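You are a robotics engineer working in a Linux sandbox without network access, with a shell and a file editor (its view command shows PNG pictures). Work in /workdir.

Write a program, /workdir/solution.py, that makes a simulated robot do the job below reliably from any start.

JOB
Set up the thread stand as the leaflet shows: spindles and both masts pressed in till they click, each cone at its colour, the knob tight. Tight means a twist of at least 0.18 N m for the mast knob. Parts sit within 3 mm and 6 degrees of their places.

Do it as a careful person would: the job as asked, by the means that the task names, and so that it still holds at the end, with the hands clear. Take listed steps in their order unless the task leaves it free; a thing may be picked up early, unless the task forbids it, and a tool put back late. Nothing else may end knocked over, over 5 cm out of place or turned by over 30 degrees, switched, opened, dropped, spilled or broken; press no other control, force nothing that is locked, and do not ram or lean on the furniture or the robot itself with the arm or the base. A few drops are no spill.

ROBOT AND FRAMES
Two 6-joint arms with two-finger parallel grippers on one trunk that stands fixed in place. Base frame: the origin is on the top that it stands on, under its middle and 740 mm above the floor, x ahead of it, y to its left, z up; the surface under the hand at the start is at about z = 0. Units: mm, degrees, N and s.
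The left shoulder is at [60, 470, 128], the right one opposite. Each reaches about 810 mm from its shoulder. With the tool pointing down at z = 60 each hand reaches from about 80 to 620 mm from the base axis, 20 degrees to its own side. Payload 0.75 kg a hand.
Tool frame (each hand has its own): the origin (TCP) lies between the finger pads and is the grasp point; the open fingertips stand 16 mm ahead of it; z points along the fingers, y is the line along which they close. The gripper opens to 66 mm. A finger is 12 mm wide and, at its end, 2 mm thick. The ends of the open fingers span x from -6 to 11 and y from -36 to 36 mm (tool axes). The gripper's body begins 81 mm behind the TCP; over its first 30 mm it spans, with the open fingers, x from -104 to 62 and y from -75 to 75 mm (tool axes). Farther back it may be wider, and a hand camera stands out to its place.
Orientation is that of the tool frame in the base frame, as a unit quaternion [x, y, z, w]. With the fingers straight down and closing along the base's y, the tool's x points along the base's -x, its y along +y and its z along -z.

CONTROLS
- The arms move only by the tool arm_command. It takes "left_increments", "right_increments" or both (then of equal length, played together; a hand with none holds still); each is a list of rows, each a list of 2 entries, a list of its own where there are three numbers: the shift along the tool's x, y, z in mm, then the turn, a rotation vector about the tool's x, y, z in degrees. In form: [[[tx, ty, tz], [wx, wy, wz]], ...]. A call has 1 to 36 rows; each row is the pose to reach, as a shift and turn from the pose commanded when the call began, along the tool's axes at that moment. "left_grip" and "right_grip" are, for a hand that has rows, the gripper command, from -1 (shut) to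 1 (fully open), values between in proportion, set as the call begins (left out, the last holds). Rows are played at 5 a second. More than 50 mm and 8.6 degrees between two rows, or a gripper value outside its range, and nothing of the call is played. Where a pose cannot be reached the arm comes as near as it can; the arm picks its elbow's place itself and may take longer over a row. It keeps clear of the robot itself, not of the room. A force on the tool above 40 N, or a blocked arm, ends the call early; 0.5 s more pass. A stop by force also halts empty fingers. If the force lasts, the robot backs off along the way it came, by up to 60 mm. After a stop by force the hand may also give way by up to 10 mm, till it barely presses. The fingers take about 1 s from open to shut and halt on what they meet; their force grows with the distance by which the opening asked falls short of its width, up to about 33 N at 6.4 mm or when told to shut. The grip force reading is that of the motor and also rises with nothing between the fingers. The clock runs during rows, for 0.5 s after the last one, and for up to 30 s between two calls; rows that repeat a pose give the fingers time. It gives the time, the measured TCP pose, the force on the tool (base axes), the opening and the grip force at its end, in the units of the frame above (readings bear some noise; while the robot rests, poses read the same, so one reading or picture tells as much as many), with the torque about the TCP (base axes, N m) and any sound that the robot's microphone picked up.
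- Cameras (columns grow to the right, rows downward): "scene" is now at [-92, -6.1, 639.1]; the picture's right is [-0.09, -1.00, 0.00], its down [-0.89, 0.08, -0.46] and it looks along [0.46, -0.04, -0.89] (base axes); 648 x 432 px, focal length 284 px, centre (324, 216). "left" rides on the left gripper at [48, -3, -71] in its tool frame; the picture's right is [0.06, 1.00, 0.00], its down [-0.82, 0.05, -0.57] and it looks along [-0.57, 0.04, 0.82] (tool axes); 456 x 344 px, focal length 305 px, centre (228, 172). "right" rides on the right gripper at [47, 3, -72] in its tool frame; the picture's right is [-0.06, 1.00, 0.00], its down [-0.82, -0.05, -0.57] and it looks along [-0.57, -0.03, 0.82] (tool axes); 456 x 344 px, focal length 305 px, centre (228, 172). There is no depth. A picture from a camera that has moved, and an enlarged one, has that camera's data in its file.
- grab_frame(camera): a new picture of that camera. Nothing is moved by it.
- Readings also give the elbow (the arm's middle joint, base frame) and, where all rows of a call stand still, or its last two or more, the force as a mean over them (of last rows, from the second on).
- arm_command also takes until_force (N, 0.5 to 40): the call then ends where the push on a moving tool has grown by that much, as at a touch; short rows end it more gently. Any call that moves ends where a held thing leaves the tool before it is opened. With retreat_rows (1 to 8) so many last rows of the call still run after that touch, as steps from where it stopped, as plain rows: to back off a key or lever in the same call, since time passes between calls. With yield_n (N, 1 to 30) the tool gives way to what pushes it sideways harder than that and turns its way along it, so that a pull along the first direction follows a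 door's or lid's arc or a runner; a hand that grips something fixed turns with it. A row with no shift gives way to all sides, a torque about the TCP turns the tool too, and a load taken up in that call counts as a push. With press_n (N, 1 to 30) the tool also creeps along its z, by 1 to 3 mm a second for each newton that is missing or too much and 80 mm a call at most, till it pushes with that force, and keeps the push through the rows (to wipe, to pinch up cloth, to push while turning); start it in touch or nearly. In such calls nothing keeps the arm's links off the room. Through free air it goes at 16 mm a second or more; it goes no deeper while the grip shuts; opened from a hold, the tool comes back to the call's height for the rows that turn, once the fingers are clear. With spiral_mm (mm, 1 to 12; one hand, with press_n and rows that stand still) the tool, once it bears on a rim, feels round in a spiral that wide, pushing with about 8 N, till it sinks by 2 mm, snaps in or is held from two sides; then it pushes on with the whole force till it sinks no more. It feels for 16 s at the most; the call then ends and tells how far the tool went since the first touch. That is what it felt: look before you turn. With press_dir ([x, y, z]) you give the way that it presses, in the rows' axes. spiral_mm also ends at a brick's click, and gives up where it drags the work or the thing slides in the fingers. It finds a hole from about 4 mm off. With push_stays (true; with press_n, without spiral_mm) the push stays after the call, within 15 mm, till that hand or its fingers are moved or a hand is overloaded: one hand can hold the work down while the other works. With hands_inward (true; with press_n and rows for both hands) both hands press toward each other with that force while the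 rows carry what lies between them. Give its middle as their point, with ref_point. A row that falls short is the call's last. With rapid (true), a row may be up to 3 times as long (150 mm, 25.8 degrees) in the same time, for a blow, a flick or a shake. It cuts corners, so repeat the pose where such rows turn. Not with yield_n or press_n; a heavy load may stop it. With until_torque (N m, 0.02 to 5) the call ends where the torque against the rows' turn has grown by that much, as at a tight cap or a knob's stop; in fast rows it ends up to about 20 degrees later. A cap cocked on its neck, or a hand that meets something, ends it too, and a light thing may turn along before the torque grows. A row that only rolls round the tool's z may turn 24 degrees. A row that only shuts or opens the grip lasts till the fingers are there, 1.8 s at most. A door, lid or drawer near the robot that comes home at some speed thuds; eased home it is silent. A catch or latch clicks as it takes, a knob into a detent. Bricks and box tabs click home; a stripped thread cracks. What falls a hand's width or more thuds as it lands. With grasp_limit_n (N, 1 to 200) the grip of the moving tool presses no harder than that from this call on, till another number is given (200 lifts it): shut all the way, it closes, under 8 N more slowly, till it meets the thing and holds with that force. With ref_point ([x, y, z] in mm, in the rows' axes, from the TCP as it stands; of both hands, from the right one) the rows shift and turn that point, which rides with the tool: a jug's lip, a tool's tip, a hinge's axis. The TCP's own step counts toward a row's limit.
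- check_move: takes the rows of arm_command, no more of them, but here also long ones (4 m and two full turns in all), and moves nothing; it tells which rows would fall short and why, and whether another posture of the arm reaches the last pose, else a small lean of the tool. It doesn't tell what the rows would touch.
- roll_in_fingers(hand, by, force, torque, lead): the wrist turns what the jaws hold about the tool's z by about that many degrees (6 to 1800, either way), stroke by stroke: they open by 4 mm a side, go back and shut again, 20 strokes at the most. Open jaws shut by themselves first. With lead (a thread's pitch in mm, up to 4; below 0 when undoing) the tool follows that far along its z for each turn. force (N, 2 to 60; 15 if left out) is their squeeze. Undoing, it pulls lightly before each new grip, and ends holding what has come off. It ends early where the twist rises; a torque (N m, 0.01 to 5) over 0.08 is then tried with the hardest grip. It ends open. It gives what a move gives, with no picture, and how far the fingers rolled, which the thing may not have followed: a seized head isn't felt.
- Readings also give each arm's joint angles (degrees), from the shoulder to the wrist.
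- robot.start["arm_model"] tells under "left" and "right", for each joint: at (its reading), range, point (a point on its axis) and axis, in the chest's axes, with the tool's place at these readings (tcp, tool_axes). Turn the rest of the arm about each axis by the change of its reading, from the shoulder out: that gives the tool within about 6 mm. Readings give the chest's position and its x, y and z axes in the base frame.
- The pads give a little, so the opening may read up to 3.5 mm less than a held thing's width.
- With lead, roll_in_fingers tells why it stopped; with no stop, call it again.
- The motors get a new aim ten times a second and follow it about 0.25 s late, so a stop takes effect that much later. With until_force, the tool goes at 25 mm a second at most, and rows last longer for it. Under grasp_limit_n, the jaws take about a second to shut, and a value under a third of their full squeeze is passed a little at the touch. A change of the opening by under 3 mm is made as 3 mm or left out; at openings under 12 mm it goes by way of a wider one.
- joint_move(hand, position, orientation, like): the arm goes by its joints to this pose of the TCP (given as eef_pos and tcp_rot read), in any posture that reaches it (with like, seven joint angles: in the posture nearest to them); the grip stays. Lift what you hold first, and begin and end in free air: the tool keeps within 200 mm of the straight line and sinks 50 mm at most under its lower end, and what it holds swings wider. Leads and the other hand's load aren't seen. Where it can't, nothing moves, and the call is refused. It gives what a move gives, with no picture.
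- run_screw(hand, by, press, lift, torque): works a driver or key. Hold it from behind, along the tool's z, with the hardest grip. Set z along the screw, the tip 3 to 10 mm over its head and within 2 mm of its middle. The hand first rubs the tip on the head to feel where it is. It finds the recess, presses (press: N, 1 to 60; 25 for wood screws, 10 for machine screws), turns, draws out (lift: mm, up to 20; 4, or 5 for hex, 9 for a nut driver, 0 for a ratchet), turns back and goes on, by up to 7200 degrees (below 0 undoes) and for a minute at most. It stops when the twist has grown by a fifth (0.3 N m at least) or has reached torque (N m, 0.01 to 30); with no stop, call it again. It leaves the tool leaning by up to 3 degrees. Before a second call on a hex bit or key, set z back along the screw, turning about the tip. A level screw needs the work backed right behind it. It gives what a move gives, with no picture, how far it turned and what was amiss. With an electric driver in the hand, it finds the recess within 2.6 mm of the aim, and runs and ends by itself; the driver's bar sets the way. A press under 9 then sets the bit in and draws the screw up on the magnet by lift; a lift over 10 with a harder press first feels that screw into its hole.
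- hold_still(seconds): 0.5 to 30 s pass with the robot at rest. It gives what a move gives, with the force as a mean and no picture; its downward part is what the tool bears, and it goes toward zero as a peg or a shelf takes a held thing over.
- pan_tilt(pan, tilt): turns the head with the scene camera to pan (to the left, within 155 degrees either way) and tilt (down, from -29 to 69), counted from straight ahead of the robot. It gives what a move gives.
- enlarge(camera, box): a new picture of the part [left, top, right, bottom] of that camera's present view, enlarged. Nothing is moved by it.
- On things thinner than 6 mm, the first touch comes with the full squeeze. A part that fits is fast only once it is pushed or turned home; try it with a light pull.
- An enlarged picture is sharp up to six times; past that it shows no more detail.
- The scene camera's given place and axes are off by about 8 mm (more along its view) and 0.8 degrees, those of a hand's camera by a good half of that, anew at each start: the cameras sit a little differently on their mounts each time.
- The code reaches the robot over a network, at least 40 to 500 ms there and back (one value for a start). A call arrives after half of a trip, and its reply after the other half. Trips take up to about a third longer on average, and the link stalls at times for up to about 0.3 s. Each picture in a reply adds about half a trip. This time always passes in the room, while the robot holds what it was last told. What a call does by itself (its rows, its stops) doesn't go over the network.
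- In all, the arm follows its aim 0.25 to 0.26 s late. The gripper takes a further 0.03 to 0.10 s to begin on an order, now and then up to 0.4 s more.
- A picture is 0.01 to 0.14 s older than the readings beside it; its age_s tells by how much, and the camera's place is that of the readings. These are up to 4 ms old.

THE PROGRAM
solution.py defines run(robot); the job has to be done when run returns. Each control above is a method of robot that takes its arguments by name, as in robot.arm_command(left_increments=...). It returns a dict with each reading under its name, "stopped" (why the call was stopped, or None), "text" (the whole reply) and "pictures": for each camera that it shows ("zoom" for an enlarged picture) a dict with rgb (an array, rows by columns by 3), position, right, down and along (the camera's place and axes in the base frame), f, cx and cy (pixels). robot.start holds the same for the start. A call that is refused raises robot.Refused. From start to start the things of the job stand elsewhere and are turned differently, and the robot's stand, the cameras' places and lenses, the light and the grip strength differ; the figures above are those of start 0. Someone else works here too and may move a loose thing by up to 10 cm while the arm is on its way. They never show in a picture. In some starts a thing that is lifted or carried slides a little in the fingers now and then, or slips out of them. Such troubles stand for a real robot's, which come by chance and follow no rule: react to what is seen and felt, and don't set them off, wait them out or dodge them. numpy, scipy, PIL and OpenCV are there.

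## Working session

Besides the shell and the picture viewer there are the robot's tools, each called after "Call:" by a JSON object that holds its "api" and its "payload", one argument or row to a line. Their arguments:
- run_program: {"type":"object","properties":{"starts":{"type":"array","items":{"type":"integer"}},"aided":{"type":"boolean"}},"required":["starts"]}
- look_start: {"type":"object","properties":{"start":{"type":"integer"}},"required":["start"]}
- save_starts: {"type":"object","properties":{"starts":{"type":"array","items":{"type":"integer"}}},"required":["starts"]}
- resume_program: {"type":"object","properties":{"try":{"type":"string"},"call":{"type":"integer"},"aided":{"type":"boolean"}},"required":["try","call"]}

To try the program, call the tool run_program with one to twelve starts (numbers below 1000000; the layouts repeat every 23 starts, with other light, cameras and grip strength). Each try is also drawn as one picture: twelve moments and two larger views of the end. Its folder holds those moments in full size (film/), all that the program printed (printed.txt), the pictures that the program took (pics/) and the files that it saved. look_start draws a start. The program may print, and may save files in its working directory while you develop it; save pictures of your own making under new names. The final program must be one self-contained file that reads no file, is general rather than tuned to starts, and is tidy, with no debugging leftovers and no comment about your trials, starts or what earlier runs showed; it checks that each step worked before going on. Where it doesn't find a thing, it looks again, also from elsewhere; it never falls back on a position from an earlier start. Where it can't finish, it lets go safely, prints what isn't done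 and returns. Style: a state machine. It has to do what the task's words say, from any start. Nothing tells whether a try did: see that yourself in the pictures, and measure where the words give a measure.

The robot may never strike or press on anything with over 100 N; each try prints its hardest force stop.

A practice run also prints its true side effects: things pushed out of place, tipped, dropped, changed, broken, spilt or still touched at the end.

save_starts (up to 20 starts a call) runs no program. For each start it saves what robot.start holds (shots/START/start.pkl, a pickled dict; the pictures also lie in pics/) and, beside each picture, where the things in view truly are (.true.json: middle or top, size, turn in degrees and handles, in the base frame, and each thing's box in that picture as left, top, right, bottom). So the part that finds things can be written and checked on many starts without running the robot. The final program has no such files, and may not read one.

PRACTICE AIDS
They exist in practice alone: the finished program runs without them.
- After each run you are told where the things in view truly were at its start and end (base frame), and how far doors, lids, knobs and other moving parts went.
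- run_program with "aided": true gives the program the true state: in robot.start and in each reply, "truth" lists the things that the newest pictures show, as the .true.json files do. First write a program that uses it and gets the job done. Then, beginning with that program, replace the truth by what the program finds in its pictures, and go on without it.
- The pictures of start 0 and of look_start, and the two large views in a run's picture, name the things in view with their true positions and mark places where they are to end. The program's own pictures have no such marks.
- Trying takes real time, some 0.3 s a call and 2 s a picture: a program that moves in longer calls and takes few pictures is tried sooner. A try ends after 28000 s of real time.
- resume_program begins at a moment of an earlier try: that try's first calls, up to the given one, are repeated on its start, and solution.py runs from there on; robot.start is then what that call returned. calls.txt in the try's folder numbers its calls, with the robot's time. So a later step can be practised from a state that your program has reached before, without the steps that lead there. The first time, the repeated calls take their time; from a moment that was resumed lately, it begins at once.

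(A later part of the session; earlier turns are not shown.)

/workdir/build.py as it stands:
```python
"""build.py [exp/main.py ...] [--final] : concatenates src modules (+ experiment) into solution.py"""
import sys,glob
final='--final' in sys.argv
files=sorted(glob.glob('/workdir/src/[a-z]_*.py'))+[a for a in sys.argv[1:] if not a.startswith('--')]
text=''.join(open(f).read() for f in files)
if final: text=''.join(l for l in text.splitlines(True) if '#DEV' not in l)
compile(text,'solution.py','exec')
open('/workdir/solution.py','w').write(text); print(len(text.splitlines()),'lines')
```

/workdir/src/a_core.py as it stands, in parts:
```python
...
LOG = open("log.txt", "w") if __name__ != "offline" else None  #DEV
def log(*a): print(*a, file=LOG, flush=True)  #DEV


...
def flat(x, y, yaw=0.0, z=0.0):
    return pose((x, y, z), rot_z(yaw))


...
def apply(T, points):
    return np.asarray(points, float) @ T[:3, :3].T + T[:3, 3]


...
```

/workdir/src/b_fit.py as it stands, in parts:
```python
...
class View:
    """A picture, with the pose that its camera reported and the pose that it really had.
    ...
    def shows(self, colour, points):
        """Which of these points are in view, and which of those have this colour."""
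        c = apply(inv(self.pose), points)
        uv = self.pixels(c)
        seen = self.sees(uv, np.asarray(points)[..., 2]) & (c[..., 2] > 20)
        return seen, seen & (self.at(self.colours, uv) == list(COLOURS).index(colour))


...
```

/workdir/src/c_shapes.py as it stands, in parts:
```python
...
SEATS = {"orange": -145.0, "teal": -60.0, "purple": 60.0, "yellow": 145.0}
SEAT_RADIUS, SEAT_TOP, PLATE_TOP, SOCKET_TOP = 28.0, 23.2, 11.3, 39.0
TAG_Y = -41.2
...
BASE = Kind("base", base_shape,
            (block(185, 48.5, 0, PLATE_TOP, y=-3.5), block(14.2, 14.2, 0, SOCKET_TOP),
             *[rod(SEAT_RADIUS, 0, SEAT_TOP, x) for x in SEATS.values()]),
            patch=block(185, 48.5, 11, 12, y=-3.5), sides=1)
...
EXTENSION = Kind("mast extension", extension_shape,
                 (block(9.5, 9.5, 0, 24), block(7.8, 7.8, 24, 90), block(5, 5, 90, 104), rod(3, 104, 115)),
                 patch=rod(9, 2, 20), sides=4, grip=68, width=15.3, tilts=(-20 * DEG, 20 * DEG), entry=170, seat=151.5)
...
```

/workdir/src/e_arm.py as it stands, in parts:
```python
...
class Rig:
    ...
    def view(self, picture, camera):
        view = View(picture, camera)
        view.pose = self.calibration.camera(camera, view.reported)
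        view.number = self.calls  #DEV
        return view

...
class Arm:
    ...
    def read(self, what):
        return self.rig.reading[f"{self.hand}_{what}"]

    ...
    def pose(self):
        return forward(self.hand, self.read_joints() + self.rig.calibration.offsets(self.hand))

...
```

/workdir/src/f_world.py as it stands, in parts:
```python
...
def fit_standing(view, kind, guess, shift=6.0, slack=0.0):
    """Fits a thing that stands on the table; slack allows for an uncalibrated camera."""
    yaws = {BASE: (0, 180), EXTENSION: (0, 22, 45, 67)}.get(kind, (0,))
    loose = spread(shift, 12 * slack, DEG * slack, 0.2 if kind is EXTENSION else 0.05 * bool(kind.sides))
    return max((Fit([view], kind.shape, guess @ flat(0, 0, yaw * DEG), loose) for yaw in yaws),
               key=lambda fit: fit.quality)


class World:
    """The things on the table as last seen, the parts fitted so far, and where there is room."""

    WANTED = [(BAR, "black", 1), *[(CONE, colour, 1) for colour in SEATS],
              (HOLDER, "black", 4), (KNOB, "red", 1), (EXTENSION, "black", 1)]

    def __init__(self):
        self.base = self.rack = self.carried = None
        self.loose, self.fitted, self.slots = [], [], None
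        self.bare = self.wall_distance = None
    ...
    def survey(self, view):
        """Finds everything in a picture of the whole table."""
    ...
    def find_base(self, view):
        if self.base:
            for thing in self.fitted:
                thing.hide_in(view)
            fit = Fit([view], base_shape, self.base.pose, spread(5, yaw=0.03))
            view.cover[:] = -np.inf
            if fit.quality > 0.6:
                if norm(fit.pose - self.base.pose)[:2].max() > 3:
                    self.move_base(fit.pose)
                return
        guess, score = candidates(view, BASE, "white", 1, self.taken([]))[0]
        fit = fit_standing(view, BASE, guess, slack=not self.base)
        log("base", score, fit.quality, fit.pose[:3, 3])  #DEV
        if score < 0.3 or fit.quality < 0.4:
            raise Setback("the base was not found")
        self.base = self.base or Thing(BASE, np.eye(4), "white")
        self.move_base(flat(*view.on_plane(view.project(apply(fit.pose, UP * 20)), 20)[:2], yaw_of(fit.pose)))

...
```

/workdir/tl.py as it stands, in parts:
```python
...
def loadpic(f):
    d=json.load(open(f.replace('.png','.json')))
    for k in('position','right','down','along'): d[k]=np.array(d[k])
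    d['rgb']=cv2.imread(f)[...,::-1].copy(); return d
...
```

```bash
cd /workdir && cat runs/032_start1/log.txt | cut -c1-180 | grep -v "glide\|opening\|seen" | head -330
```

```text
== #0 begin t=0
== #3 survey t=7
base 0.90925044 0.9706506842234822 [421.59  13.65   0.62]
rack ways [np.float64(0.14295673779729337), np.float64(0.4495822579579221)]
== #9 calibrate t=7
   #11 calib q=0.96 n=260 d [ 7.4  8.4  3.2 -0.9 -0.8  0.3] at [430.1  21.5   3.2]
   #13 calib q=0.94 n=299 d [ 2.5  0.1 -0.2 -0.9 -0.2  0. ] at [423.4  22.7  -0.2]
   #15 calib q=0.90 n=319 d [-0.1  0.2  0.1 -0.1 -0.1  0.1] at [421.8  27.5   0.1]
   #17 calib q=0.81 n=183 d [ 0.6 -0.6 -1.3 -0.  -0.1  0.2] at [422.3  26.8  -1.3]
   #19 calib q=0.74 n=169 d [ 0.  -0.4 -0.8  0.2 -0.1  0.2] at [421.9  26.5  -0.8]
   #21 calib q=1.00 n=154 d [-0.   0.4 -0.4 -0.5  0.3  0. ] at [421.7  26.8  -0.4]
   #23 calib q=0.95 n=145 d [-0.6 -0.5 -1.9 -0.3  0.5 -0. ] at [421.2  26.1  -1.9]
   #11 fingers q=1.00 n=94 d [-0.4 -0.3 -0.9  0.  -0.  -0. ] at [-0.4 -0.3 -0.9]
   #26 calib q=0.96 n=171 d [ 9.  -4.4 -5.  -1.6  1.2 -1.5] at [431.8  22.2  -5. ]
   #28 calib q=0.92 n=247 d [2.4 1.4 1.3 0.1 0.4 0.1] at [431.5  33.4   1.3]
   #30 calib q=0.95 n=206 d [ 0.2 -0.7 -0.1 -0.7 -0.  -0. ] at [431.1  33.2  -0.1]
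   #32 calib q=0.90 n=182 d [ 0.1 -0.4  0.2 -0.  -0.   0. ] at [431.3  33.6   0.2]
   #34 calib q=0.90 n=206 d [ 0.3  0.   0.4  0.1 -0.1  0.1] at [431.5  34.1   0.4]
   #36 calib q=0.87 n=210 d [-0.4  1.8 -1.7  0.1 -0.   0.1] at [430.8  35.8  -1.7]
   #38 calib q=0.89 n=297 d [ 1.1  0.7  0.1  0.2 -0.4 -0. ] at [431.7  34.2   0.1]
   #26 fingers q=1.00 n=94 d [ 1.1 -0.3  1.8 -0.3  0.1  0.3] at [ 1.1 -0.3  1.8]
calibration [0.5 1.1 1.5 1.  1.5 1.5 1.5 1.8 1.  2.1 1.9 3.2 1.8 2.3 2.3 2.1 1.6] [431.01  33.98  -0.08] [ 0.77  0.05  0.24 -0.29  1.07  0.15] [ 0.59 -0.09 -0.1  -0.18 -1.53 -1.17]
== #38 choose t=71
== #38 make_room t=71
== #38 pick t=71
pick guide bar [294.81 -67.96   0.  ] to None [ 195. -225.    0.] right 0.0 cost 1.1
   #40 bar q=0.89 n=114 d [ 0.2 -0.8  0.5  0.   0.  -0.1] at [295.  -68.8   0.5]
   #42 bar q=0.89 n=84 d [-0.5  0.2  0.3 -0.   0.2 -0.1] at [294.5 -68.5   0.8]
      held [ 0.79  0.81  0.09  0.06 -0.03  0.21]
== #46 place t=91
   #48 held_bar q=0.88 n=66 d [ 0.1 -0.  -0.2  0.   0.5  0.1] at [ 192.5 -224.    23.5]
== #54 choose t=105
== #54 make_room t=105
== #54 haul t=105
   #57 base q=0.87 n=106 d [-0.3  0.4  0.   0.   0.   0.1] at [430.8  34.4   0. ]
      haul [ 4.97 -1.47 -1.05] [-2.28 -0.81  0.19 -1.83 -0.39  0.58] [8.0, 8.9, 0.3] 55.4
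      haul [ 6.24  1.45 -1.09] [-2.62 -0.85  0.1  -2.26 -0.06  0.86] [11.9, 6.5, -2.0] 55.4
      haul [-0.38  1.73 -0.97] [-2.66 -0.89  0.05 -2.18 -0.31  0.91] [10.9, 9.8, 0.2] 55.4
      haul [-0.67  0.53 -1.19] [-2.62 -1.12  0.3  -2.18 -0.7   0.8 ] [8.7, 9.0, -0.1] 54.8
   #69 base q=0.74 n=95 d [  5.7 -11.4   0.    0.   -0.   -1.9] at [326.4 -27.    0. ]
== #69 make_room t=132
== #69 haul t=132
   #72 base q=0.65 n=53 d [ 0.  -1.  -0.   0.  -0.  -0.4] at [326.6 -28.1  -0. ]
      haul [ 5.8  -5.84 -2.87] [ 1.58 -0.07  0.23  1.46  1.05 -0.43] [11.6, 3.4, -0.7] 55.1
   #81 base q=0.78 n=65 d [-1.9 -8.1  0.   0.  -0.  -4.5] at [300.1 -45.    0. ]
== #81 make_room t=160
== #81 haul t=160
   #83 base q=0.74 n=60 d [-0.2  0.2 -0.  -0.   0.   0.1] at [299.8 -44.8  -0. ]
      haul [ 4.59 -5.29 -1.98] [ 1.7  -0.07  0.38  1.2   0.77 -0.42] [12.5, 5.7, -0.2] 54.5
   #92 base q=0.74 n=56 d [-0.1 -2.5  0.   0.  -0.  -0.1] at [273.7 -63.    0. ]
== #92 make_room t=175
== #92 haul t=175
   #94 base q=0.69 n=49 d [-0.2 -0.6  0.   0.  -0.  -0.1] at [273.7 -63.7   0. ]
      haul [ 0.5  -3.57 -1.82] [ 1.51 -0.26  0.53  1.41  0.3   1.  ] [9.5, 6.4, -5.8] 55.4
      haul [-1.1  -2.55 -1.53] [ 1.42 -0.37  0.42  1.39  0.04  1.27] [9.5, 5.2, -7.0] 55.4
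   #104 base q=0.73 n=57 d [-0.4 -2.   0.   0.  -0.  -0.3] at [231.5 -86.9   0. ]
== #104 make_room t=191
== #104 survey t=191
== #111 calibrate t=197
   #113 calib q=0.96 n=149 d [-0.1  0.6  0.4 -0.2  0.1  0.2] at [231.2 -86.3   0.4]
   #115 calib q=0.78 n=166 d [ 0.3 -0.5  0.8 -0.  -0.1  0.2] at [231.6 -86.5   0.8]
   #117 calib q=0.74 n=158 d [-0.4  0.4  0.3  0.2  0.2 -0.2] at [230.7 -86.    0.3]
   #120 calib q=0.95 n=160 d [-0.3  0.2 -0.3 -0.6 -0.1 -0.2] at [230.8 -86.2  -0.3]
   #122 calib q=0.89 n=147 d [-0.6 -0.2  0.5 -0.4  0.4  0.4] at [230.4 -86.6   0.5]
   #124 calib q=0.89 n=286 d [ 0.7  0.1 -0.8 -0.1 -0.3 -0. ] at [231.5 -85.8  -0.8]
calibration [1.2 1.2 1.6 0.7 1.6 2.  1.3 1.9 1.1 2.  2.  3.1 1.9 2.4 2.2 2.1 1.8 1.1 1.  2.1 1.  2.6 2.1 2.2] [230.83 -86.14   0.36] [ 0.74  0.02  0.32 -0.29  1.02  0.16] [ 0.6  -0
== #124 choose t=235
== #124 pick t=235
pick spindle [ 391.96 -187.1    15.  ] to 145.0 [366.65 -35.35  12.7 ] right 0.0 cost 0.1
   #126 spindle q=0.85 n=48 d [-1.5  0.8  0.3 -0.   0.1  0. ] at [ 391.6 -188.8   15.3]
   #128 spindle q=0.85 n=50 d [-0.6 -0.   0.2  0.   0.   0. ] at [ 391.7 -189.3   15.5]
      held [ 0.1  -0.98  1.24 -0.07 -0.02  0.7 ]
== #132 place t=253
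   #134 held_spindle q=0.91 n=25 d [ 0.2 -0.1  0.6 -0.3  0.3 -0. ] at [365.4 -35.6  50.1]
   #134 base q=0.94 n=80 d [ 0.2 -0.1  0.   0.   0.  -0.1] at [231.  -86.2   0. ]
   #142 placed_spindle q=0.75 n=46 d [ 1.4 -1.2 -0.2 -0.3 -0.4  0. ] at [365.7 -34.3  12.5]
== #142 choose t=270
== #142 press t=270
press spindle right
      press 12 [-0.53 -0.62 -3.61] F [-0.1, 1.3, 10.8]
      press 18 [-0.34 -0.29 -3.59] F [-0.7, -1.5, 13.3]
      press 23 [-0.22 -0.59 -3.73] F [-0.6, -1.1, 19.7]
      press 27 [ 0.04 -0.63 -3.83] F [-1.1, -2.9, 23.7]
      #151 arm_command ['heard: snap']
      press 31 [-0.24 -0.9  -4.45] F [2.2, 1.3, 25.4]
== #153 choose t=291
== #153 pick t=291
pick spindle [ 393.05 -225.09   15.  ] to 60.0 [287.26 -65.32  12.7 ] right 0.0 cost 0.1
   #155 spindle q=0.87 n=48 d [-2.8  0.7  0.2  0.1  0.1 -0. ] at [ 391.7 -227.6   15.2]
   #157 spindle q=0.85 n=48 d [0.1 0.3 0.4 0.  0.  0. ] at [ 391.6 -227.5   15.6]
      held [ 0.58 -0.43  2.79  0.03  0.1   0.32]
== #161 place t=303
   #163 held_spindle q=0.57 n=20 d [-0.4 -0.5 -0.1 -0.2  0.3 -0. ] at [287.3 -66.5  49.1]
   #163 base q=0.98 n=64 d [0.3 0.5 0.  0.  0.  0.1] at [231.2 -85.7   0. ]
   #172 placed_spindle q=0.72 n=46 d [ 0.1  0.5  0.1  0.2  0.2 -0. ] at [287.3 -64.2  12.8]
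== #172 choose t=320
== #172 press t=320
press spindle right
      press 12 [-1.04 -0.24 -2.82] F [-1.2, -2.4, 8.4]
      press 18 [-0.34 -0.52 -3.02] F [2.4, 3.6, 21.5]
      press 23 [-0.24 -0.61 -3.02] F [0.3, 1.1, 17.9]
      press 27 [ 0.21 -0.44 -3.01] F [-1.3, -1.8, 21.2]
      #180 arm_command ['heard: snap']
      press 31 [-0.16 -0.5  -3.8 ] F [0.7, 1.8, 28.1]
== #182 choose t=337
== #182 pick t=337
pick spindle [ 394.15 -263.07   15.  ] to -60.0 [ 174.96 -106.62   12.7 ] right 10.0 cost 0.2
   #184 spindle q=0.75 n=43 d [ 2.2 -2.1  0.1  0.1 -0.  -0. ] at [ 393.5 -266.    15.1]
   #186 spindle q=0.72 n=40 d [ 0.  -0.6  0.3  0.1  0.   0. ] at [ 392.9 -266.4   15.4]
      held [ 0.87  0.35  0.31  0.08 -0.04  0.21]
== #191 place t=354
   #193 held_spindle q=0.59 n=24 d [-0.2  0.4 -0.   0.4  0.1 -0. ] at [ 172.7 -107.3   46.9]
   #193 base q=0.97 n=59 d [-0.7  0.1  0.   0.   0.   0.1] at [230.5 -85.8   0. ]
   #202 placed_spindle q=0.65 n=41 d [ 1.1  0.3 -0.4  0.  -0.1  0. ] at [ 175.3 -106.2   12.3]
== #202 choose t=372
== #202 press t=372
press spindle right
      press 12 [ 0.04  0.49 -2.68] F [0.7, 0.5, 12.3]
      press 18 [ 0.14  0.46 -2.77] F [-0.1, -0.4, 16.3]
      press 23 [ 0.    0.41 -2.78] F [-0.5, -0.4, 20.5]
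      #209 arm_command ['heard: snap']
      press 27 [ 0.1  -0.01 -3.52] F [1.4, 3.8, 26.4]
== #211 choose t=388
== #211 pick t=388
pick spindle [ 395.24 -301.05   15.  ] to -145.0 [  94.72 -136.62   12.7 ] right 10.0 cost 0.2
   #214 spindle q=0.69 n=36 d [ 4.  -1.6  0.3  0.   0.   0. ] at [ 393.8 -305.1   15.3]
   #216 spindle q=0.69 n=37 d [-0.3 -0.   0.6  0.1  0.   0. ] at [ 393.7 -304.9   15.9]
      held [-0.73 -0.6   1.02  0.07  0.4   0.03]
== #220 place t=407
   #222 held_spindle q=0.67 n=24 d [-1.1 -0.1 -0.4 -0.   0.5 -0. ] at [  92.  -138.    48.9]
   #222 base q=0.94 n=73 d [-0.  -0.3  0.   0.   0.  -0.2] at [230.6 -86.1   0. ]
   #230 placed_spindle q=0.71 n=45 d [ 0.4  0.1  0.2  0.1 -0.3 -0. ] at [  95.  -136.2   12.9]
== #230 choose t=426
== #230 press t=426
press spindle right
      press 12 [-0.07 -1.2  -3.24] F [-0.1, -0.3, 8.8]
      press 18 [ 0.14 -1.29 -3.33] F [0.0, 1.6, 16.7]
      press 23 [ 0.04 -1.29 -3.41] F [0.3, 0.5, 20.7]
      #237 arm_command ['heard: snap']
      press 27 [ 0.2  -1.12 -4.27] F [0.1, 1.9, 25.0]
== #239 choose t=442
== #239 pick t=442
pick cone holder [ 184.41 -301.69    0.  ] to 145.0 [366.59 -35.73  23.2 ] right 0.0 cost 1.5
   #241 holder q=0.95 n=55 d [ 0.8  0.1 -0.4  0.   0.1 -0. ] at [ 183.8 -301.1   -0.4]
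   #243 holder q=0.93 n=51 d [ 0.  -0.   0.4  0.   0.  -0. ] at [ 183.8 -301.1    0. ]
      held [ 0.19 -1.5   0.75 -0.08  0.15 -0.22]
== #247 place t=455
   #249 held_holder q=0.87 n=40 d [ 0.1  0.4  0.  -0.   0.2 -0. ] at [367.6 -37.3 126.8]
   #249 base q=0.96 n=55 d [ 0.5 -0.6  0.   0.   0.   0.1] at [231.2 -86.5   0. ]
   #261 placed_holder q=0.77 n=27 d [ 0.4  0.1 -0.6 -0.  -0.2  0. ] at [366.8 -36.   22.6]
== #261 choose t=479
== #261 pick t=479
pick cone holder [ 508.87 -288.18    0.  ] to 60.0 [287.49 -65.58  23.2 ] right 0.0 cost 1.0
   #264 holder q=0.91 n=50 d [ 1.3  0.7  0.2  0.2  0.  -0. ] at [ 510.3 -287.8    0.2]
   #266 holder q=0.91 n=50 d [ 0.3 -0.2 -0.1  0.1  0.   0. ] at [ 510.6 -288.2    0.1]
      held [ 0.15 -1.17  1.3  -0.09 -0.23  0.2 ]
== #270 place t=501
   #272 held_holder q=0.87 n=40 d [-0.5 -0.2 -0.1  0.1  0.1  0. ] at [287.2 -67.3 124.7]
   #272 base q=1.00 n=37 d [0.  0.8 0.  0.  0.  0.2] at [231.  -85.7   0. ]
   #285 placed_holder q=0.78 n=28 d [ 0.3  0.3 -1.1 -0.  -0.2 -0. ] at [287.4 -64.2  22.1]
== #285 choose t=526
== #285 pick t=526
pick cone holder [ 328.73 -493.05    0.  ] to -60.0 [ 174.81 -106.83   23.2 ] right 0.0 cost 1.0
   #287 holder q=0.92 n=51 d [ 0.6  0.   0.   0.2  0.1 -0. ] at [ 329.1 -493.5    0. ]
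   #289 holder q=0.90 n=49 d [ 0.1  0.   0.3  0.2  0.  -0. ] at [ 329.1 -493.7    0.3]
      held [-0.17 -0.09 -0.38 -0.23  0.08  0.  ]
== #293 place t=541
   #295 held_holder q=0.78 n=36 d [-0.6 -0.1  0.4  0.2 -0.  -0. ] at [ 176.4 -103.7  124.5]
   #295 base q=0.99 n=85 d [ 0.1  0.1  0.   0.   0.  -0.1] at [231.1 -85.6   0. ]
   #307 placed_holder q=0.80 n=31 d [ 0.   0.1 -1.3  0.2 -0.2 -0. ] at [ 174.8 -106.5   21.9]
== #307 choose t=566
== #307 pick t=566
pick cone holder [ 553.49 -403.4     0.  ] to -145.0 [  95.2  -136.25   23.2 ] right 0.0 cost 1.0
   #309 holder q=0.93 n=50 d [ 1.6  1.1  0.4  0.2  0.  -0. ] at [ 555.2 -404.3    0.4]
   #311 holder q=0.87 n=47 d [-0.1 -0.2  0.2  0.1  0.  -0. ] at [ 554.9 -404.3    0.6]
      held [ 0.75 -0.17  2.65 -0.03 -0.29  0.2 ]
== #315 place t=582
   #318 held_holder q=0.89 n=39 d [-0.2 -0.2 -0.4  0.2  0.2  0. ] at [  96.5 -138.2  123.2]
   #318 base q=0.95 n=132 d [-0.1 -0.2  0.   0.   0.  -0. ] at [231.  -85.8   0. ]
   #330 placed_holder q=0.77 n=26 d [ 0.3  0.2 -1.5  0.1  0.   0. ] at [  95.3 -136.    21.7]
== #330 choose t=610
== #330 pick t=610
pick orange cone [241.26 155.62   0.  ] to -145.0 [  95.08 -136.36   26.  ] right 29.999999999999996 cost 1.1
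   #332 cone q=0.83 n=75 d [-0.   0.3 -0.4  0.1  0.1  0. ] at [241.  155.7  -0.4]
   #334 cone q=0.77 n=70 d [-0.1 -0.4  0.2  0.   0.1 -0. ] at [241.4 155.6  -0.2]
      held [-2.5  -1.21 -8.73 -0.33  0.28  0.05]
== #339 place t=625
   #341 held_cone q=0.66 n=56 d [-0.5 -0.4  0.3 -0.4  0.6  0. ] at [  92.  -137.6  124.8]
   #353 placed_cone q=0.76 n=68 d [ 0.5  1.5 -0.1 -0.   0.4 -0. ] at [  95.1 -134.7   25.9]
== #353 choose t=649
== #353 pick t=649
pick yellow cone [235.97 422.63   0.  ] to 145.0 [366.91 -35.31  26.  ] left -29.999999999999996 cost 1.3
   #356 cone q=0.99 n=83 d [-1.8 -0.4 -0.  -0.  -0.1  0. ] at [234.6 421.4  -0. ]
   #358 cone q=0.99 n=70 d [-0.1  0.  -0.3 -0.1  0.   0. ] at [234.4 421.4  -0.3]
      held [-2.04  0.12 -0.46  0.25  0.14  0.09]
== #365 place t=668
   #367 held_cone q=0.85 n=64 d [-0.7 -0.3  0.3  0.2  0.1  0. ] at [365.1 -36.5 117.4]
   #367 base q=0.93 n=81 d [-0.9 -0.   0.   0.   0.  -0.2] at [230.1 -86.2   0. ]
   #381 placed_cone q=0.94 n=81 d [-1.4 -0.7  0.9 -0.   0.5 -0. ] at [366.7 -37.7  26.9]
== #381 choose t=695
== #381 pick t=695
pick teal cone [117.31 193.52   0.  ] to -60.0 [ 173.8  -106.89   26.  ] left 20.0 cost 1.0
   #384 cone q=0.88 n=85 d [0.4 0.8 0.3 0.2 0.1 0. ] at [117.  192.7   0.3]
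   #386 cone q=0.79 n=79 d [ 1.2 -0.3 -0.7 -0.1 -0.   0. ] at [115.7 193.3  -0.4]
      held [-0.75  0.59  0.79  0.34  0.19 -0.21]
== #390 place t=719
   #392 held_cone q=0.67 n=60 d [-0.5  1.5  0.6  0.5  0.2 -0. ] at [ 176.2 -105.1  122.9]
   #402 placed_cone q=0.85 n=82 d [ 2.5  0.3  1.4  0.  -0.1 -0. ] at [ 174.4 -109.3   27.4]
== #402 choose t=741
== #402 pick t=741
pick purple cone [386.81 366.52   0.  ] to 60.0 [286.43 -65.5   26.  ] left 20.0 cost 0.6
   #405 cone q=0.92 n=86 d [-1.6 -1.2 -1.  -0.1  0.1  0. ] at [385.  365.8  -1. ]
   #407 cone q=0.72 n=70 d [-0.2 -0.1  0.4 -0.1  0.  -0. ] at [385.  365.7  -0.6]
      held [ 1.62  0.29  0.91 -0.1  -0.13  0.02]
== #411 place t=758
   #413 held_cone q=0.82 n=70 d [-0.   0.6 -0.2 -0.   0.   0. ] at [285.7 -64.7 119.6]
   #423 placed_cone q=0.93 n=82 d [ 1.5  1.4  1.  -0.   0.1  0. ] at [288.2 -66.4  27. ]
== #423 choose t=780
== #423 pick t=780
pick lower mast [ 396.39 -341.04    4.  ] to 0.0 [230.11 -86.19  12.  ] right 0.0 cost 0.0
   #426 mast q=0.73 n=54 d [-1.8 -2.3  0.3  0.1  0.  -1. ] at [ 394.7 -343.4    4.3]
   #428 mast q=0.84 n=63 d [-0.6 -0.   0.6  0.2  0.   0.1] at [ 394.2 -343.7    4.9]
      held [ 1.45  1.27  2.33  0.15 -0.16  0.09]
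== #432 place t=798
   #434 held_mast q=0.84 n=49 d [ 1.3  1.5  0.   0.7 -0.6 -0.1] at [231.2 -84.8  63.9]
   #434 base q=0.98 n=44 d [0.9 0.8 0.  0.  0.  0.1] at [230.7 -85.2   0. ]
   #443 placed_mast q=0.56 n=43 d [-0.4  0.3  0.2  0.2 -0.2  0. ] at [230.2 -85.   12.2]
== #443 choose t=818
== #443 press t=818
press lower mast right
      press 12 [ 1.62 -0.31 -4.21] F [0.8, 0.9, 10.9]
      press 18 [-0.07 -0.07 -4.2 ] F [-0.4, -1.4, 11.1]
      #451 arm_command ['heard: snap']
      press 23 [ 0.54 -0.35 -5.1 ] F [2.7, 4.0, 24.5]
== #453 choose t=834
== #453 pick t=834
pick mast extension [ 314.82 -281.15    0.  ] to 0.0 [230.69 -85.17 151.5 ] right 10.0 cost 0.1
   #455 extension q=0.83 n=48 d [-0.  -0.   0.1  0.1 -0.  -3.1] at [ 314.8 -281.2    0.1]
   #457 extension q=0.77 n=48 d [ 0.5 -0.3 -0.2 -0.  -0.1  1.4] at [ 315.4 -281.4   -0. ]
      held [ 0.27  1.98  1.44  0.37  0.19 -0.36]
== #461 place t=846
   #463 held_extension q=0.42 n=19 d [ 0.3  0.  -0.1 -0.  -0.2 -0. ] at [231.7 -84.8 185.6]
   #463 base q=1.00 n=41 d [-0.1  0.   0.   0.   0.   0.2] at [230.6 -85.2   0. ]
   #472 placed_extension q=0.86 n=49 d [ 0.4  0.2  0.3  0.1 -0.7  0.2] at [230.9 -84.9 151.8]
== #472 choose t=863
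== #472 press t=863
press mast extension right
      press 12 [-0.39 -0.9  -1.39] F [-0.3, 1.8, 0.9]
      press 18 [-1.37 -1.05 -1.59] F [1.9, 2.8, 13.9]
      #478 arm_command ['heard: snap']
      press 23 [-0.78 -0.87 -2.41] F [-0.6, 0.8, 10.5]
== #480 choose t=877
== #480 pick t=877
pick guide bar [ 195.   -224.77    0.  ] to 0.0 [230.58 -85.17 241.5 ] right 0.0 cost 1.2
   #482 bar q=0.94 n=122 d [-0.1 -0.1  0.9 -0.   0.1 -0.1] at [ 194.9 -224.9    0.9]
   #484 bar q=0.84 n=81 d [-0.2  0.1  0.  -0.   0.1 -0. ] at [ 194.7 -224.9    0.9]
      held [-0.08  0.46 -0.57 -0.13  0.04  0.01]
== #489 place t=890
   #491 held_bar q=0.88 n=67 d [ 0.4 -0.1  0.1  0.   0.4 -0.1] at [231.4 -86.2 281.3]
   #501 placed_bar q=0.93 n=111 d [-0.2 -0.4 -0.1 -0.   0.   0.1] at [230.5 -85.7 241.4]
== #501 choose t=908
== #501 pick t=908
pick knob [ 295.04 -342.13    0.  ] to 0.0 [230.58 -85.17 261.  ] right 10.0 cost 0.5
   #503 knob q=0.86 n=56 d [ 0.9 -0.1 -0.2  0.   0.  -0. ] at [ 295.8 -342.6   -0.2]
   #505 knob q=0.90 n=59 d [ 0.2 -0.1  0.1  0.   0.   0. ] at [ 295.8 -342.8   -0.1]
      held [-0.08 -0.32 -0.02 -0.2  -0.06 -0.36]
== #509 place t=921
   #511 held_knob q=0.92 n=35 d [-0.  -0.1  0.2  0.1  0.  -0. ] at [229.8 -85.6 280.3]
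   #518 placed_knob q=0.69 n=46 d [ 0.  -0.1 -0.1  0.1 -0.2 -0. ] at [230.6 -85.3 260.9]
== #518 choose t=936
== #518 tighten t=936
   #520 knob q=0.68 n=44 d [-0.2 -0.   0.  -0.  -0.   0. ] at [230.4 -85.3 261. ]
      roll -149.7 lag -0.3 [230.81 -82.8  298.46] F [1.1, 1.5, 1.9] M [-0.09, 0.06, 0.02] 46.2
      roll 149.3 lag 0.7 [229.94 -84.72 278.27] F [1.6, 1.1, -8.2] M [0.12, -0.09, 0.02] 28.7
      roll -149.2 lag -0.8 [230.63 -85.08 278.68] F [0.3, 0.6, -0.2] M [0.07, -0.04, 0.0] 43.9
      roll 149.4 lag 0.6 [229.98 -85.18 278.17] F [1.1, 2.9, -4.2] M [0.14, 0.04, 0.05] 28.7
      roll -149.2 lag -0.8 [230.67 -85.49 280.44] F [1.5, 3.0, 1.6] M [-0.06, 0.05, 0.01] 43.9
      roll 149.3 lag 0.7 [230.08 -85.58 279.65] F [1.5, 5.6, -0.4] M [-0.21, 0.22, 0.0] 29.0
      roll -149.5 lag -0.5 [230.3  -86.06 280.99] F [-0.1, 0.5, -0.6] M [-0.04, 0.03, 0.01] 43.9
      roll 149.7 lag 0.3 [230.7  -86.   280.41] F [-0.5, -0.7, -1.8] M [-0.11, 0.0, 0.05] 29.0
      roll -149.4 lag -0.6 [230.95 -86.27 281.46] F [1.7, 3.8, 2.5] M [-0.09, 0.04, 0.01] 43.9
      roll 149.4 lag 0.6 [230.62 -85.95 280.59] F [1.0, 3.0, 0.0] M [-0.17, 0.0, 0.02] 29.0
      roll -149.6 lag -0.4 [229.71 -86.28 281.8 ] F [-1.1, -0.5, -1.5] M [0.0, -0.01, 0.0] 43.9
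      roll 149.4 lag 0.6 [230.61 -83.37 279.13] F [-0.5, -0.3, 7.2] M [-0.23, 0.11, 0.04] 28.7
      roll -149.2 lag -0.8 [231.34 -83.01 279.54] F [0.9, -0.1, 0.9] M [-0.08, 0.07, 0.0] 43.6
      roll 149.4 lag 0.6 [230.08 -84.51 278.65] F [1.6, 3.6, -0.4] M [0.06, -0.1, 0.05] 28.7
      roll -149.4 lag -0.6 [229.74 -85.22 280.52] F [-0.9, -0.5, -1.4] M [0.07, -0.03, -0.01] 43.6
      #556 arm_command ['stopped in row 8 (right hand): the torque grew by the amount asked; the commanded pose is now the measured one']
      roll -79.2 lag 0.0 [230.02 -84.91 280.59] F [-0.3, -1.7, -0.3] M [0.08, 0.01, -0.21] 28.7
      roll -79.6 lag 1.4 [230.01 -84.91 280.58] F [-0.1, -0.6, -0.2] M [0.23, -0.01, -0.02] 28.4
      roll -79.5 lag 2.3 [230.   -84.83 280.58] F [-1.5, -2.4, 0.1] M [0.15, -0.07, 0.16] 28.4
      roll -78.8 lag 2.6 [230.01 -84.83 280.58] F [-0.7, -0.4, 0.2] M [0.15, -0.11, 0.22] 28.4
      roll -77.8 lag 2.6 [230.02 -84.84 280.58] F [-1.1, -2.4, -0.5] M [0.09, -0.04, 0.25] 28.4
      roll -76.7 lag 2.5 [229.98 -84.97 280.59] F [-0.8, -1.6, 0.1] M [0.01, -0.01, 0.26] 28.4
      roll -75.7 lag 2.5 [229.88 -84.98 280.47] F [0.7, -0.5, 0.4] M [0.07, -0.06, 0.22] 28.4
      roll -74.7 lag 2.5 [229.89 -84.98 280.47] F [-1.3, -1.8, 0.0] M [0.02, 0.01, 0.3] 28.4
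== #566 choose t=1052
== #566 finish t=1052
```

```bash
cd /workdir && cat runs/032_start4/log.txt | cut -c1-180 | grep -v "glide\|opening\|seen\|calib q\|^      press" | awk '/pick cone holder/&&!f{f=1} f' | grep -n "SETBACK\|roll\|q=0.[0-5]\|^pick\|arm_command\|holder q" | cut -c1-170 | tail -80; grep -h "roll" runs/030_start6/log.txt | tail -12; sed -n 1,30p t_col.py
```

```text
1:pick cone holder [145.15 -60.17   0.  ] to None [165. 150.   0.] left 10.0 cost 0.1
2:   #77 holder q=0.96 n=54 d [ 0.4  0.4 -2.  -0.   0.1 -0. ] at [145.  -60.7  -2. ]
3:   #79 holder q=0.90 n=49 d [-0.3  0.3 -0.2 -0.1  0.1  0. ] at [145.3 -60.8  -2.2]
6:   #85 held_holder q=0.83 n=39 d [ 0.5  1.1 -0.1 -0.3  0.7 -0. ] at [166.3 150.7  21.8]
10:pick knob [ 172.54 -232.32    0.  ] to None [ 345. -450.    0.] right 0.0 cost 0.1
50:pick spindle [ 309.41 -171.16   15.  ] to 145.0 [305.45  52.55  12.7 ] right 10.0 cost 0.3
61:      #211 arm_command ['heard: snap']
64:pick spindle [ 328.69 -203.9    15.  ] to 60.0 [248.42  -9.87  12.7 ] right 0.0 cost 0.1
69:   #223 held_spindle q=0.48 n=14 d [ 0.2  0.1  0.   0.  -0.2  0. ] at [245.8  -9.3  47.9]
75:      #237 arm_command ['heard: snap']
78:pick spindle [ 347.97 -236.64   15.  ] to -60.0 [167.12 -98.52  12.7 ] right 10.0 cost 0.2
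83:   #249 held_spindle q=0.53 n=22 d [-0.4  0.5 -0.2  0.3  0.1 -0. ] at [166.  -99.   46.6]
89:      #264 arm_command ['heard: snap']
92:pick spindle [ 367.25 -269.39   15.  ] to -145.0 [ 109.7  -161.18   12.7 ] right 10.0 cost 0.2
103:      #292 arm_command ['heard: snap']
106:pick cone holder [165.62 151.53   0.  ] to -145.0 [ 109.37 -161.38   23.2 ] right 20.0 cost 3.6
107:   #296 holder q=0.90 n=48 d [ 0.8  0.2  0.3 -0.   0.1  0. ] at [165.4 152.3   0.3]
108:   #298 holder q=0.92 n=50 d [-0.3 -0.2  0.3 -0.   0.1 -0. ] at [165.5 152.    0.6]
111:   #305 held_holder q=0.91 n=44 d [ 0.7 -0.   0.3  0.1  0.2 -0. ] at [ 107.2 -161.7  125.1]
113:   #317 placed_holder q=0.75 n=26 d [ 0.7  0.  -0.8 -0.1 -0.1 -0. ] at [ 109.9 -160.6   22.4]
116:pick cone holder [  85.7  -255.59    0.  ] to 145.0 [305.66  52.37  23.2 ] right -14.999999999999998 cost 1.9
117:   #319 holder q=0.92 n=59 d [ 0.8  1.  -0.9  0.   0.2 -0. ] at [  85.6 -254.3   -0.9]
118:   #321 holder q=0.89 n=46 d [ 0.1 -0.1  0.4 -0.   0.1 -0. ] at [  85.7 -254.2   -0.5]
121:   #328 held_holder q=0.59 n=23 d [ 0.6  0.   0.2  0.1  0.2 -0. ] at [303.7  51.5 125.3]
123:   #349 placed_holder q=0.79 n=31 d [ 1.  -0.3 -0.6 -0.   0.   0. ] at [305.3  53.3  22.6]
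126:pick cone holder [ 543.75 -263.72    0.  ] to 60.0 [248.83  -9.29  23.2 ] right 0.0 cost 1.0
127:   #352 holder q=0.00 n=0 d [0. 0. 0. 0. 0. 0.] at [ 543.8 -263.7    0. ]
128:SETBACK pick the cone holder is not where it was
133:pick cone holder [ 453.91 -303.31    0.  ] to 60.0 [248.83  -9.29  23.2 ] right 0.0 cost 1.2
134:   #363 holder q=0.88 n=48 d [-0.3  1.2 -1.5  0.1  0.  -0. ] at [ 452.8 -302.7   -1.5]
135:   #365 holder q=0.92 n=51 d [ 0.4 -0.   0.2  0.1 -0.  -0. ] at [ 453.1 -302.4   -1.3]
138:   #372 held_holder q=0.85 n=39 d [-0.2  0.1 -5.8 -0.1  0.1  0. ] at [250.   -9.7 117.5]
140:   #384 placed_holder q=0.80 n=30 d [-0.1 -0.1 -0.6  0.1 -0.3  0. ] at [248.4  -9.9  22.6]
143:pick cone holder [ 487.98 -465.11    0.  ] to -60.0 [167.   -97.92  23.2 ] right 0.0 cost 1.0
144:   #386 holder q=0.92 n=50 d [-1.4  0.  -1.8  0.1  0.1  0. ] at [ 486.8 -464.4   -1.8]
145:   #388 holder q=0.83 n=45 d [-0.2  0.2  0.3  0.1  0.1 -0. ] at [ 486.7 -464.2   -1.6]
148:   #395 held_holder q=0.78 n=35 d [ 0.1  0.1 -0.2  0.2 -0.4  0. ] at [167.2 -99.  122. ]
150:   #406 placed_holder q=0.77 n=27 d [ 0.2 -0.1 -0.8 -0.1 -0.1  0. ] at [167.3 -98.3  22.4]
153:pick teal cone [182.68 247.9    0.  ] to -60.0 [167.2  -98.38  26.  ] left 20.0 cost 0.7
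158:   #419 held_cone q=0.46 n=41 d [-1.6  0.6 -0.6  0.1  1.1  0. ] at [164.8 -95.6 122.4]
162:pick purple cone [370.54 419.5    0.  ] to 60.0 [248.36  -9.99  26.  ] left 10.0 cost 0.1
171:pick yellow cone [216.6  364.52   0.  ] to 145.0 [305.85  52.62  26.  ] left 20.0 cost 0.6
180:pick orange cone [108.17  76.72   0.  ] to -145.0 [ 109.71 -160.99   26.  ] right 10.0 cost 0.2
189:pick lower mast [ 386.2 -305.4    4. ] to 0.0 [207.78 -54.18  12.  ] right 0.0 cost 0.0
200:      #527 arm_command ['heard: snap']
203:pick mast extension [ 245.16 -239.85    0.  ] to 0.0 [207.69 -54.18 151.5 ] right 10.0 cost 0.1
208:   #540 held_extension q=0.50 n=22 d [ 0.7 -0.2  0.  -0.1 -0.4 -0. ] at [208.4 -54.  185.8]
214:      #556 arm_command ['heard: snap']
217:pick guide bar [ 317.   -360.16    0.  ] to 0.0 [207.81 -54.57 241.5 ] right 0.0 cost 1.6
226:pick knob [ 345.27 -450.46    0.  ] to 0.0 [207.81 -54.57 261.  ] right 10.0 cost 0.5
236:   #615 knob q=0.57 n=37 d [ 1.4  0.4 -0.5 -0.   0.   0. ] at [208.4 -53.3 260.5]
237:      roll -149.2 lag -0.8 [208.86 -53.48 296.17] F [0.3, 2.7, 2.4] M [-0.07, 0.01, 0.03] 45.9
238:      roll 149.4 lag 0.6 [207.82 -53.79 276.4 ] F [0.6, 0.9, -9.8] M [0.22, 0.06, 0.04] 28.2
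239:      roll -149.3 lag -0.7 [207.53 -54.27 277.78] F [0.4, 0.7, -0.3] M [0.02, 0.0, 0.0] 44.2
240:      roll 149.6 lag 0.4 [208.08 -52.36 276.19] F [-1.2, -5.0, -0.2] M [-0.05, 0.22, 0.07] 28.2
241:      roll -149.7 lag -0.3 [209.71 -50.85 276.4 ] F [-0.3, -0.8, -0.4] M [-0.03, 0.0, 0.0] 44.2
242:      roll 149.4 lag 0.6 [207.44 -52.51 278.6 ] F [1.2, 2.8, -10.2] M [0.07, 0.15, 0.04] 28.0
243:      roll -149.3 lag -0.7 [207.66 -53.38 279.43] F [-0.6, -1.7, -3.2] M [0.09, -0.02, -0.02] 44.0
244:      roll 149.4 lag 0.6 [207.84 -53.57 278.69] F [1.0, 0.2, -2.3] M [0.07, 0.03, 0.05] 28.2
245:      roll -149.3 lag -0.7 [207.14 -53.07 281.4 ] F [1.3, 2.8, 1.1] M [-0.1, 0.02, -0.01] 44.2
246:      roll 149.5 lag 0.5 [208.02 -53.95 280.64] F [-0.6, 2.1, -0.2] M [-0.01, 0.18, 0.01] 28.5
247:      roll -149.1 lag -0.9 [208.75 -53.93 281.39] F [0.7, 2.8, 0.8] M [0.02, 0.01, 0.01] 43.5
248:      roll 149.5 lag 0.5 [207.93 -53.73 280.72] F [0.7, 3.4, -0.3] M [-0.07, 0.24, 0.06] 28.5
249:      roll -149.3 lag -0.7 [208.98 -53.75 281.72] F [0.7, 2.5, 0.3] M [-0.06, 0.02, 0.01] 44.5
250:      roll 149.6 lag 0.4 [207.67 -53.74 281.19] F [0.2, 3.1, 0.4] M [-0.16, 0.31, 0.09] 28.6
251:      roll -149.2 lag -0.8 [208.63 -53.88 281.66] F [1.1, 2.2, 1.4] M [-0.04, 0.02, 0.02] 43.5
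252:      #653 arm_command ['stopped in row 8 (right hand): the torque grew by the amount asked; the commanded pose is now the measured one']
253:      roll -77.2 lag 0.0 [208.88 -53.94 281.59] F [-0.1, 2.2, 7.6] M [-0.23, 0.13, -0.29] 28.5
254:      roll -77.4 lag 1.2 [208.8  -53.94 281.59] F [-0.1, 2.0, 7.4] M [-0.29, 0.13, -0.12] 28.5
255:      roll -77.3 lag 2.1 [208.78 -54.07 281.55] F [-1.0, -0.2, -0.2] M [0.26, -0.09, 0.11] 28.5
256:      roll -77.0 lag 2.8 [208.83 -54.02 281.61] F [-1.5, -3.6, -2.3] M [0.21, -0.14, 0.28] 28.5
      roll -75.0 lag 2.3 [ 305.34 -105.7   274.95] F [-0.1, -0.3, 4.0] M [-0.02, -0.21, 0.17] 28.1
      roll -74.3 lag 2.6 [ 305.24 -105.7   274.93] F [-0.7, -1.9, 3.5] M [0.09, 0.13, 0.22] 28.1
      roll -73.1 lag 2.4 [ 305.24 -105.8   274.94] F [1.2, 0.6, 8.8] M [-0.19, 0.2, 0.25] 28.1
      roll -72.2 lag 2.4 [ 305.04 -105.7   274.92] F [-2.0, -4.2, -2.6] M [0.11, 0.02, 0.26] 28.1
      roll -71.0 lag 2.3 [ 305.04 -105.71  274.92] F [-1.8, -3.6, -1.8] M [0.23, -0.21, 0.27] 28.1
      roll -70.2 lag 2.5 [ 305.14 -105.8   274.93] F [-2.2, -2.7, -0.3] M [0.05, -0.16, 0.26] 28.1
      roll -69.5 lag 2.7 [ 305.04 -105.9   274.93] F [-3.4, -4.9, -8.7] M [0.29, -0.08, 0.29] 28.1
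      roll -149.8 lag -0.2 [ 304.59 -111.49  285.94] F [-1.0, -0.9, -0.7] M [0.03, -0.03, -0.04] 44.0
      roll -145.9 lag 0.0 [ 304.44 -104.51  274.91] F [-1.5, -1.8, -2.2] M [0.09, -0.06, -0.39] 28.4
      roll -146.2 lag 1.3 [ 304.54 -104.61  274.91] F [-1.8, -2.4, -4.7] M [0.13, -0.12, -0.21] 28.1
      roll -146.2 lag 2.3 [ 304.44 -104.61  274.91] F [-1.6, -2.0, -4.3] M [0.17, -0.11, -0.05] 28.1
      roll -146.1 lag 3.2 [ 304.54 -104.61  274.93] F [-3.1, -5.0, -6.5] M [0.17, -0.21, 0.21] 28.1
from off import *
def mosaic(s):
    P=[loadpic(f'runs/022_start{s}/pics/0{i}_zoom.png') for i in range(10,16)]
    p=dict(P[0]); p['rgb']=np.vstack([np.hstack([q['rgb'] for q in P[k:k+3]]) for k in (0,3)]); return View(p,'scene')
S=(2,4,7,9,11,13,16,17,18,21)
if __name__=='__main__' and len(__import__('sys').argv)>1:
  for s in S:
    v=mosaic(s); L=np.log(cv2.GaussianBlur(v.rgb.astype('f4'),(0,0),1.5)+10)
    g=(L[...,1]-(L[...,0]+L[...,2])/2>.12)&(abs(L[...,0]-L[...,2])<.5); ref=np.median(L[g],0); D=L-ref
    F=np.dstack([D[...,0]-D[...,1],D[...,2]-D[...,1],D.mean(-1)])
    print(s,np.exp(ref)-10,'table',np.percentile(F[g],[2,98],axis=0).T.ravel())
    out=[]
    for t in truth(s):
        x,y,_=t['centre'];n=t['name']
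        if n in('overlock cone','thread stand base','cone holder'):
            u=v.project(np.array([x,y+(100 if 'base' in n and abs(abs(t['yaw'])-90)<30 else 0),40 if 'over' in n else 12.])).astype(int); r=7
            out.append((n[-4:],np.median(F[u[1]-r:u[1]+r,u[0]-r:u[0]+r].reshape(-1,3),0)))
    print('   ',*[f'{n}{c}' for n,c in sorted(out,key=lambda o:(o[0],o[1][0]))[:5]],[f'{c}' for n,c in out if n=='lder'][0])
```

```bash
cd /workdir && python3 - <<'E'
import re
p='src/f_world.py'; s=open(p).read()
s=s.replace('''    yaws = {BASE: (0, 180), EXTENSION: (0, 22, 45, 67)}.get(kind, (0,))
''','''    yaws = (0, 22, 45, 67) if kind is EXTENSION else (0,)
''')
s=s.replace('''        fit = fit_standing(view, BASE, guess, slack=not self.base)
''','''        guess = max(guess, guess @ flat(0, 2 * BASE.patch[1], np.pi), key=lambda T: tags_shown(view, T))
        fit = fit_standing(view, BASE, guess, slack=not self.base)
''')
s=s.replace('''class World:
''','''def tags_shown(view, base):
    """How much of the four colour tags shows where they belong on a base at this pose."""
    spots = np.array([(x, TAG_Y + y, PLATE_TOP) for x in range(-15, 16, 5) for y in range(-12, 13, 3)])
    return sum(view.shows(colour, apply(base, spots + (seat, 0, 0)))[1].mean() for colour, seat in SEATS.items())


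class World:
''')
s=s.replace('''        log("base", score, fit.quality, fit.pose[:3, 3])  #DEV
''','''        log("base", score, fit.quality, fit.pose[:3, 3], tags_shown(view, guess), tags_shown(view, guess @ flat(0, -7, np.pi)))  #DEV
''')
open(p,'w').write(s)
E
cat > t_ov.py <<'E'
from off import *
import off,sys,time,io
def overview(run,k=0):
    fs=sorted(glob.glob(f'runs/{run}/pics/*_zoom.png'))[6*k:6*k+6]
    if len(fs)<6: return None
    P=[loadpic(f) for f in fs]
    p=dict(P[0]); p['rgb']=np.vstack([np.hstack([q['rgb'] for q in P[k:k+3]]) for k in (0,3)]); return View(p,'scene')
if __name__!='x' and len(sys.argv)>1:
  for run in sorted(sum([glob.glob(f'runs/{a}*') for a in sys.argv[1:]],[])):
    run=run[5:]; v=overview(run)
    if v is None: continue
    off.LOG=io.StringIO(); w=World(); t=time.time()
    try: w.survey(v)
    except Setback as e: print(run,e)
    L=off.LOG.getvalue().split('\n')
    print(run,'%.1fs'%(time.time()-t),len(w.loose),re.sub(r'(\.\d\d)\d+',r'\1',L[0]+L[1]) if (re:=__import__('re')) else '')
E
python3 t_ov.py 022 028 030 032
```

```text
022_start11 5.6s 11 base 0.89 0.98 [338.3   15.23  -5.69] 2.0 0.0rack ways [np.float64(0.16), np.float64(0.38)]
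022_start13 5.3s 11 base 0.89 0.98 [356.01  24.87  -9.4 ] 1.80 0.0rack ways [np.float64(0.13), np.float64(0.38)]
022_start16 5.1s 11 base 0.87 0.99 [337.07  23.08 -10.45] 1.74 0.0rack ways [np.float64(0.13), np.float64(0.41)]
022_start17 5.2s 10 base 0.91 0.99 [352.59  18.2   -3.58] 1.79 0.0rack ways [np.float64(0.12), np.float64(0.47)]
022_start18 5.3s 11 base 0.91 0.97 [532.73   6.78   4.03] 2.01 0.0rack ways [np.float64(0.12), np.float64(0.41)]
022_start2 4.8s 11 base 0.90 0.97 [348.46  28.17   5.1 ] 2.03 0.0rack ways [np.float64(0.14), np.float64(0.44)]
022_start21 5.3s 11 base 0.91 0.98 [340.24  18.75   1.3 ] 1.98 0.0rack ways [np.float64(0.14), np.float64(0.29)]
022_start4 5.2s 11 base 0.93 0.90 [372.73  66.57  -0.6 ] 1.68 0.0rack ways [np.float64(0.17), np.float64(0.34)]
022_start7 5.5s 11 base 0.90 0.98 [517.24 -24.26  -8.25] 1.84 0.0rack ways [np.float64(0.15), np.float64(0.43)]
022_start9 5.5s 11 base 0.90 0.97 [422.73 -82.64  -3.33] 1.90 0.0rack ways [np.float64(0.10), np.float64(0.39)]
028_start0 5.1s 11 base 0.91 0.98 [300.32 -13.15   3.41] 2.09 0.0rack ways [np.float64(0.13), np.float64(0.41)]
028_start1 5.0s 11 base 0.91 0.97 [421.34  13.66   0.66] 1.93 0.0rack ways [np.float64(0.15), np.float64(0.44)]
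028_start2 5.2s 11 base 0.90 0.98 [348.93  28.39   4.81] 1.99 0.0rack ways [np.float64(0.13), np.float64(0.41)]
028_start4 5.2s 11 base 0.93 0.90 [372.23  66.43  -0.56] 1.65 0.0rack ways [np.float64(0.17), np.float64(0.34)]
028_start5 5.1s 11 base 0.92 0.96 [380.46  34.17  11.47] 1.87 0.0rack ways [np.float64(0.12), np.float64(0.36)]
030_start1 5.4s 11 base 0.90 0.97 [421.63  13.65   0.58] 1.96 0.0rack ways [np.float64(0.14), np.float64(0.44)]
030_start2 5.2s 11 base 0.90 0.98 [348.93  28.4    4.81] 1.99 0.0rack ways [np.float64(0.14), np.float64(0.41)]
030_start3 5.2s 11 base 0.86 0.99 [304.04   0.09 -11.56] 1.73 0.0rack ways [np.float64(0.17), np.float64(0.48)]
030_start4 5.1s 11 base 0.93 0.90 [372.24  66.36  -0.48] 1.61 0.0rack ways [np.float64(0.18), np.float64(0.35)]
030_start5 5.1s 11 base 0.92 0.96 [380.46  34.17  11.48] 1.87 0.0rack ways [np.float64(0.12), np.float64(0.36)]
030_start6 5.1s 11 base 0.92 0.98 [303.52  59.14   4.2 ] 2.07 0.0rack ways [np.float64(0.16), np.float64(0.38)]
030_start7 5.2s 11 base 0.90 0.97 [516.69 -24.84  -7.57] 1.73 0.0rack ways [np.float64(0.15), np.float64(0.43)]
030_start8 5.3s 11 base 0.89 0.98 [330.17  36.68 -10.85] 1.90 0.0rack ways [np.float64(0.14), np.float64(0.45)]
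032_start1 4.5s 11 base 0.90 0.97 [421.63  13.65   0.58] 1.96 0.0rack ways [np.float64(0.14), np.float64(0.44)]
032_start2 5.3s 11 base 0.91 0.98 [348.85  28.36   4.9 ] 2.06 0.0rack ways [np.float64(0.14), np.float64(0.42)]
032_start3 5.4s 11 base 0.85 0.99 [303.84   0.06 -11.36] 1.74 0.0rack ways [np.float64(0.17), np.float64(0.48)]
032_start4 5.2s 11 base 0.93 0.90 [372.23  66.41  -0.55] 1.65 0.0rack ways [np.float64(0.17), np.float64(0.34)]
```

```bash
cd /workdir && python3 build.py; nproc
```

```text
2152 lines
2
```

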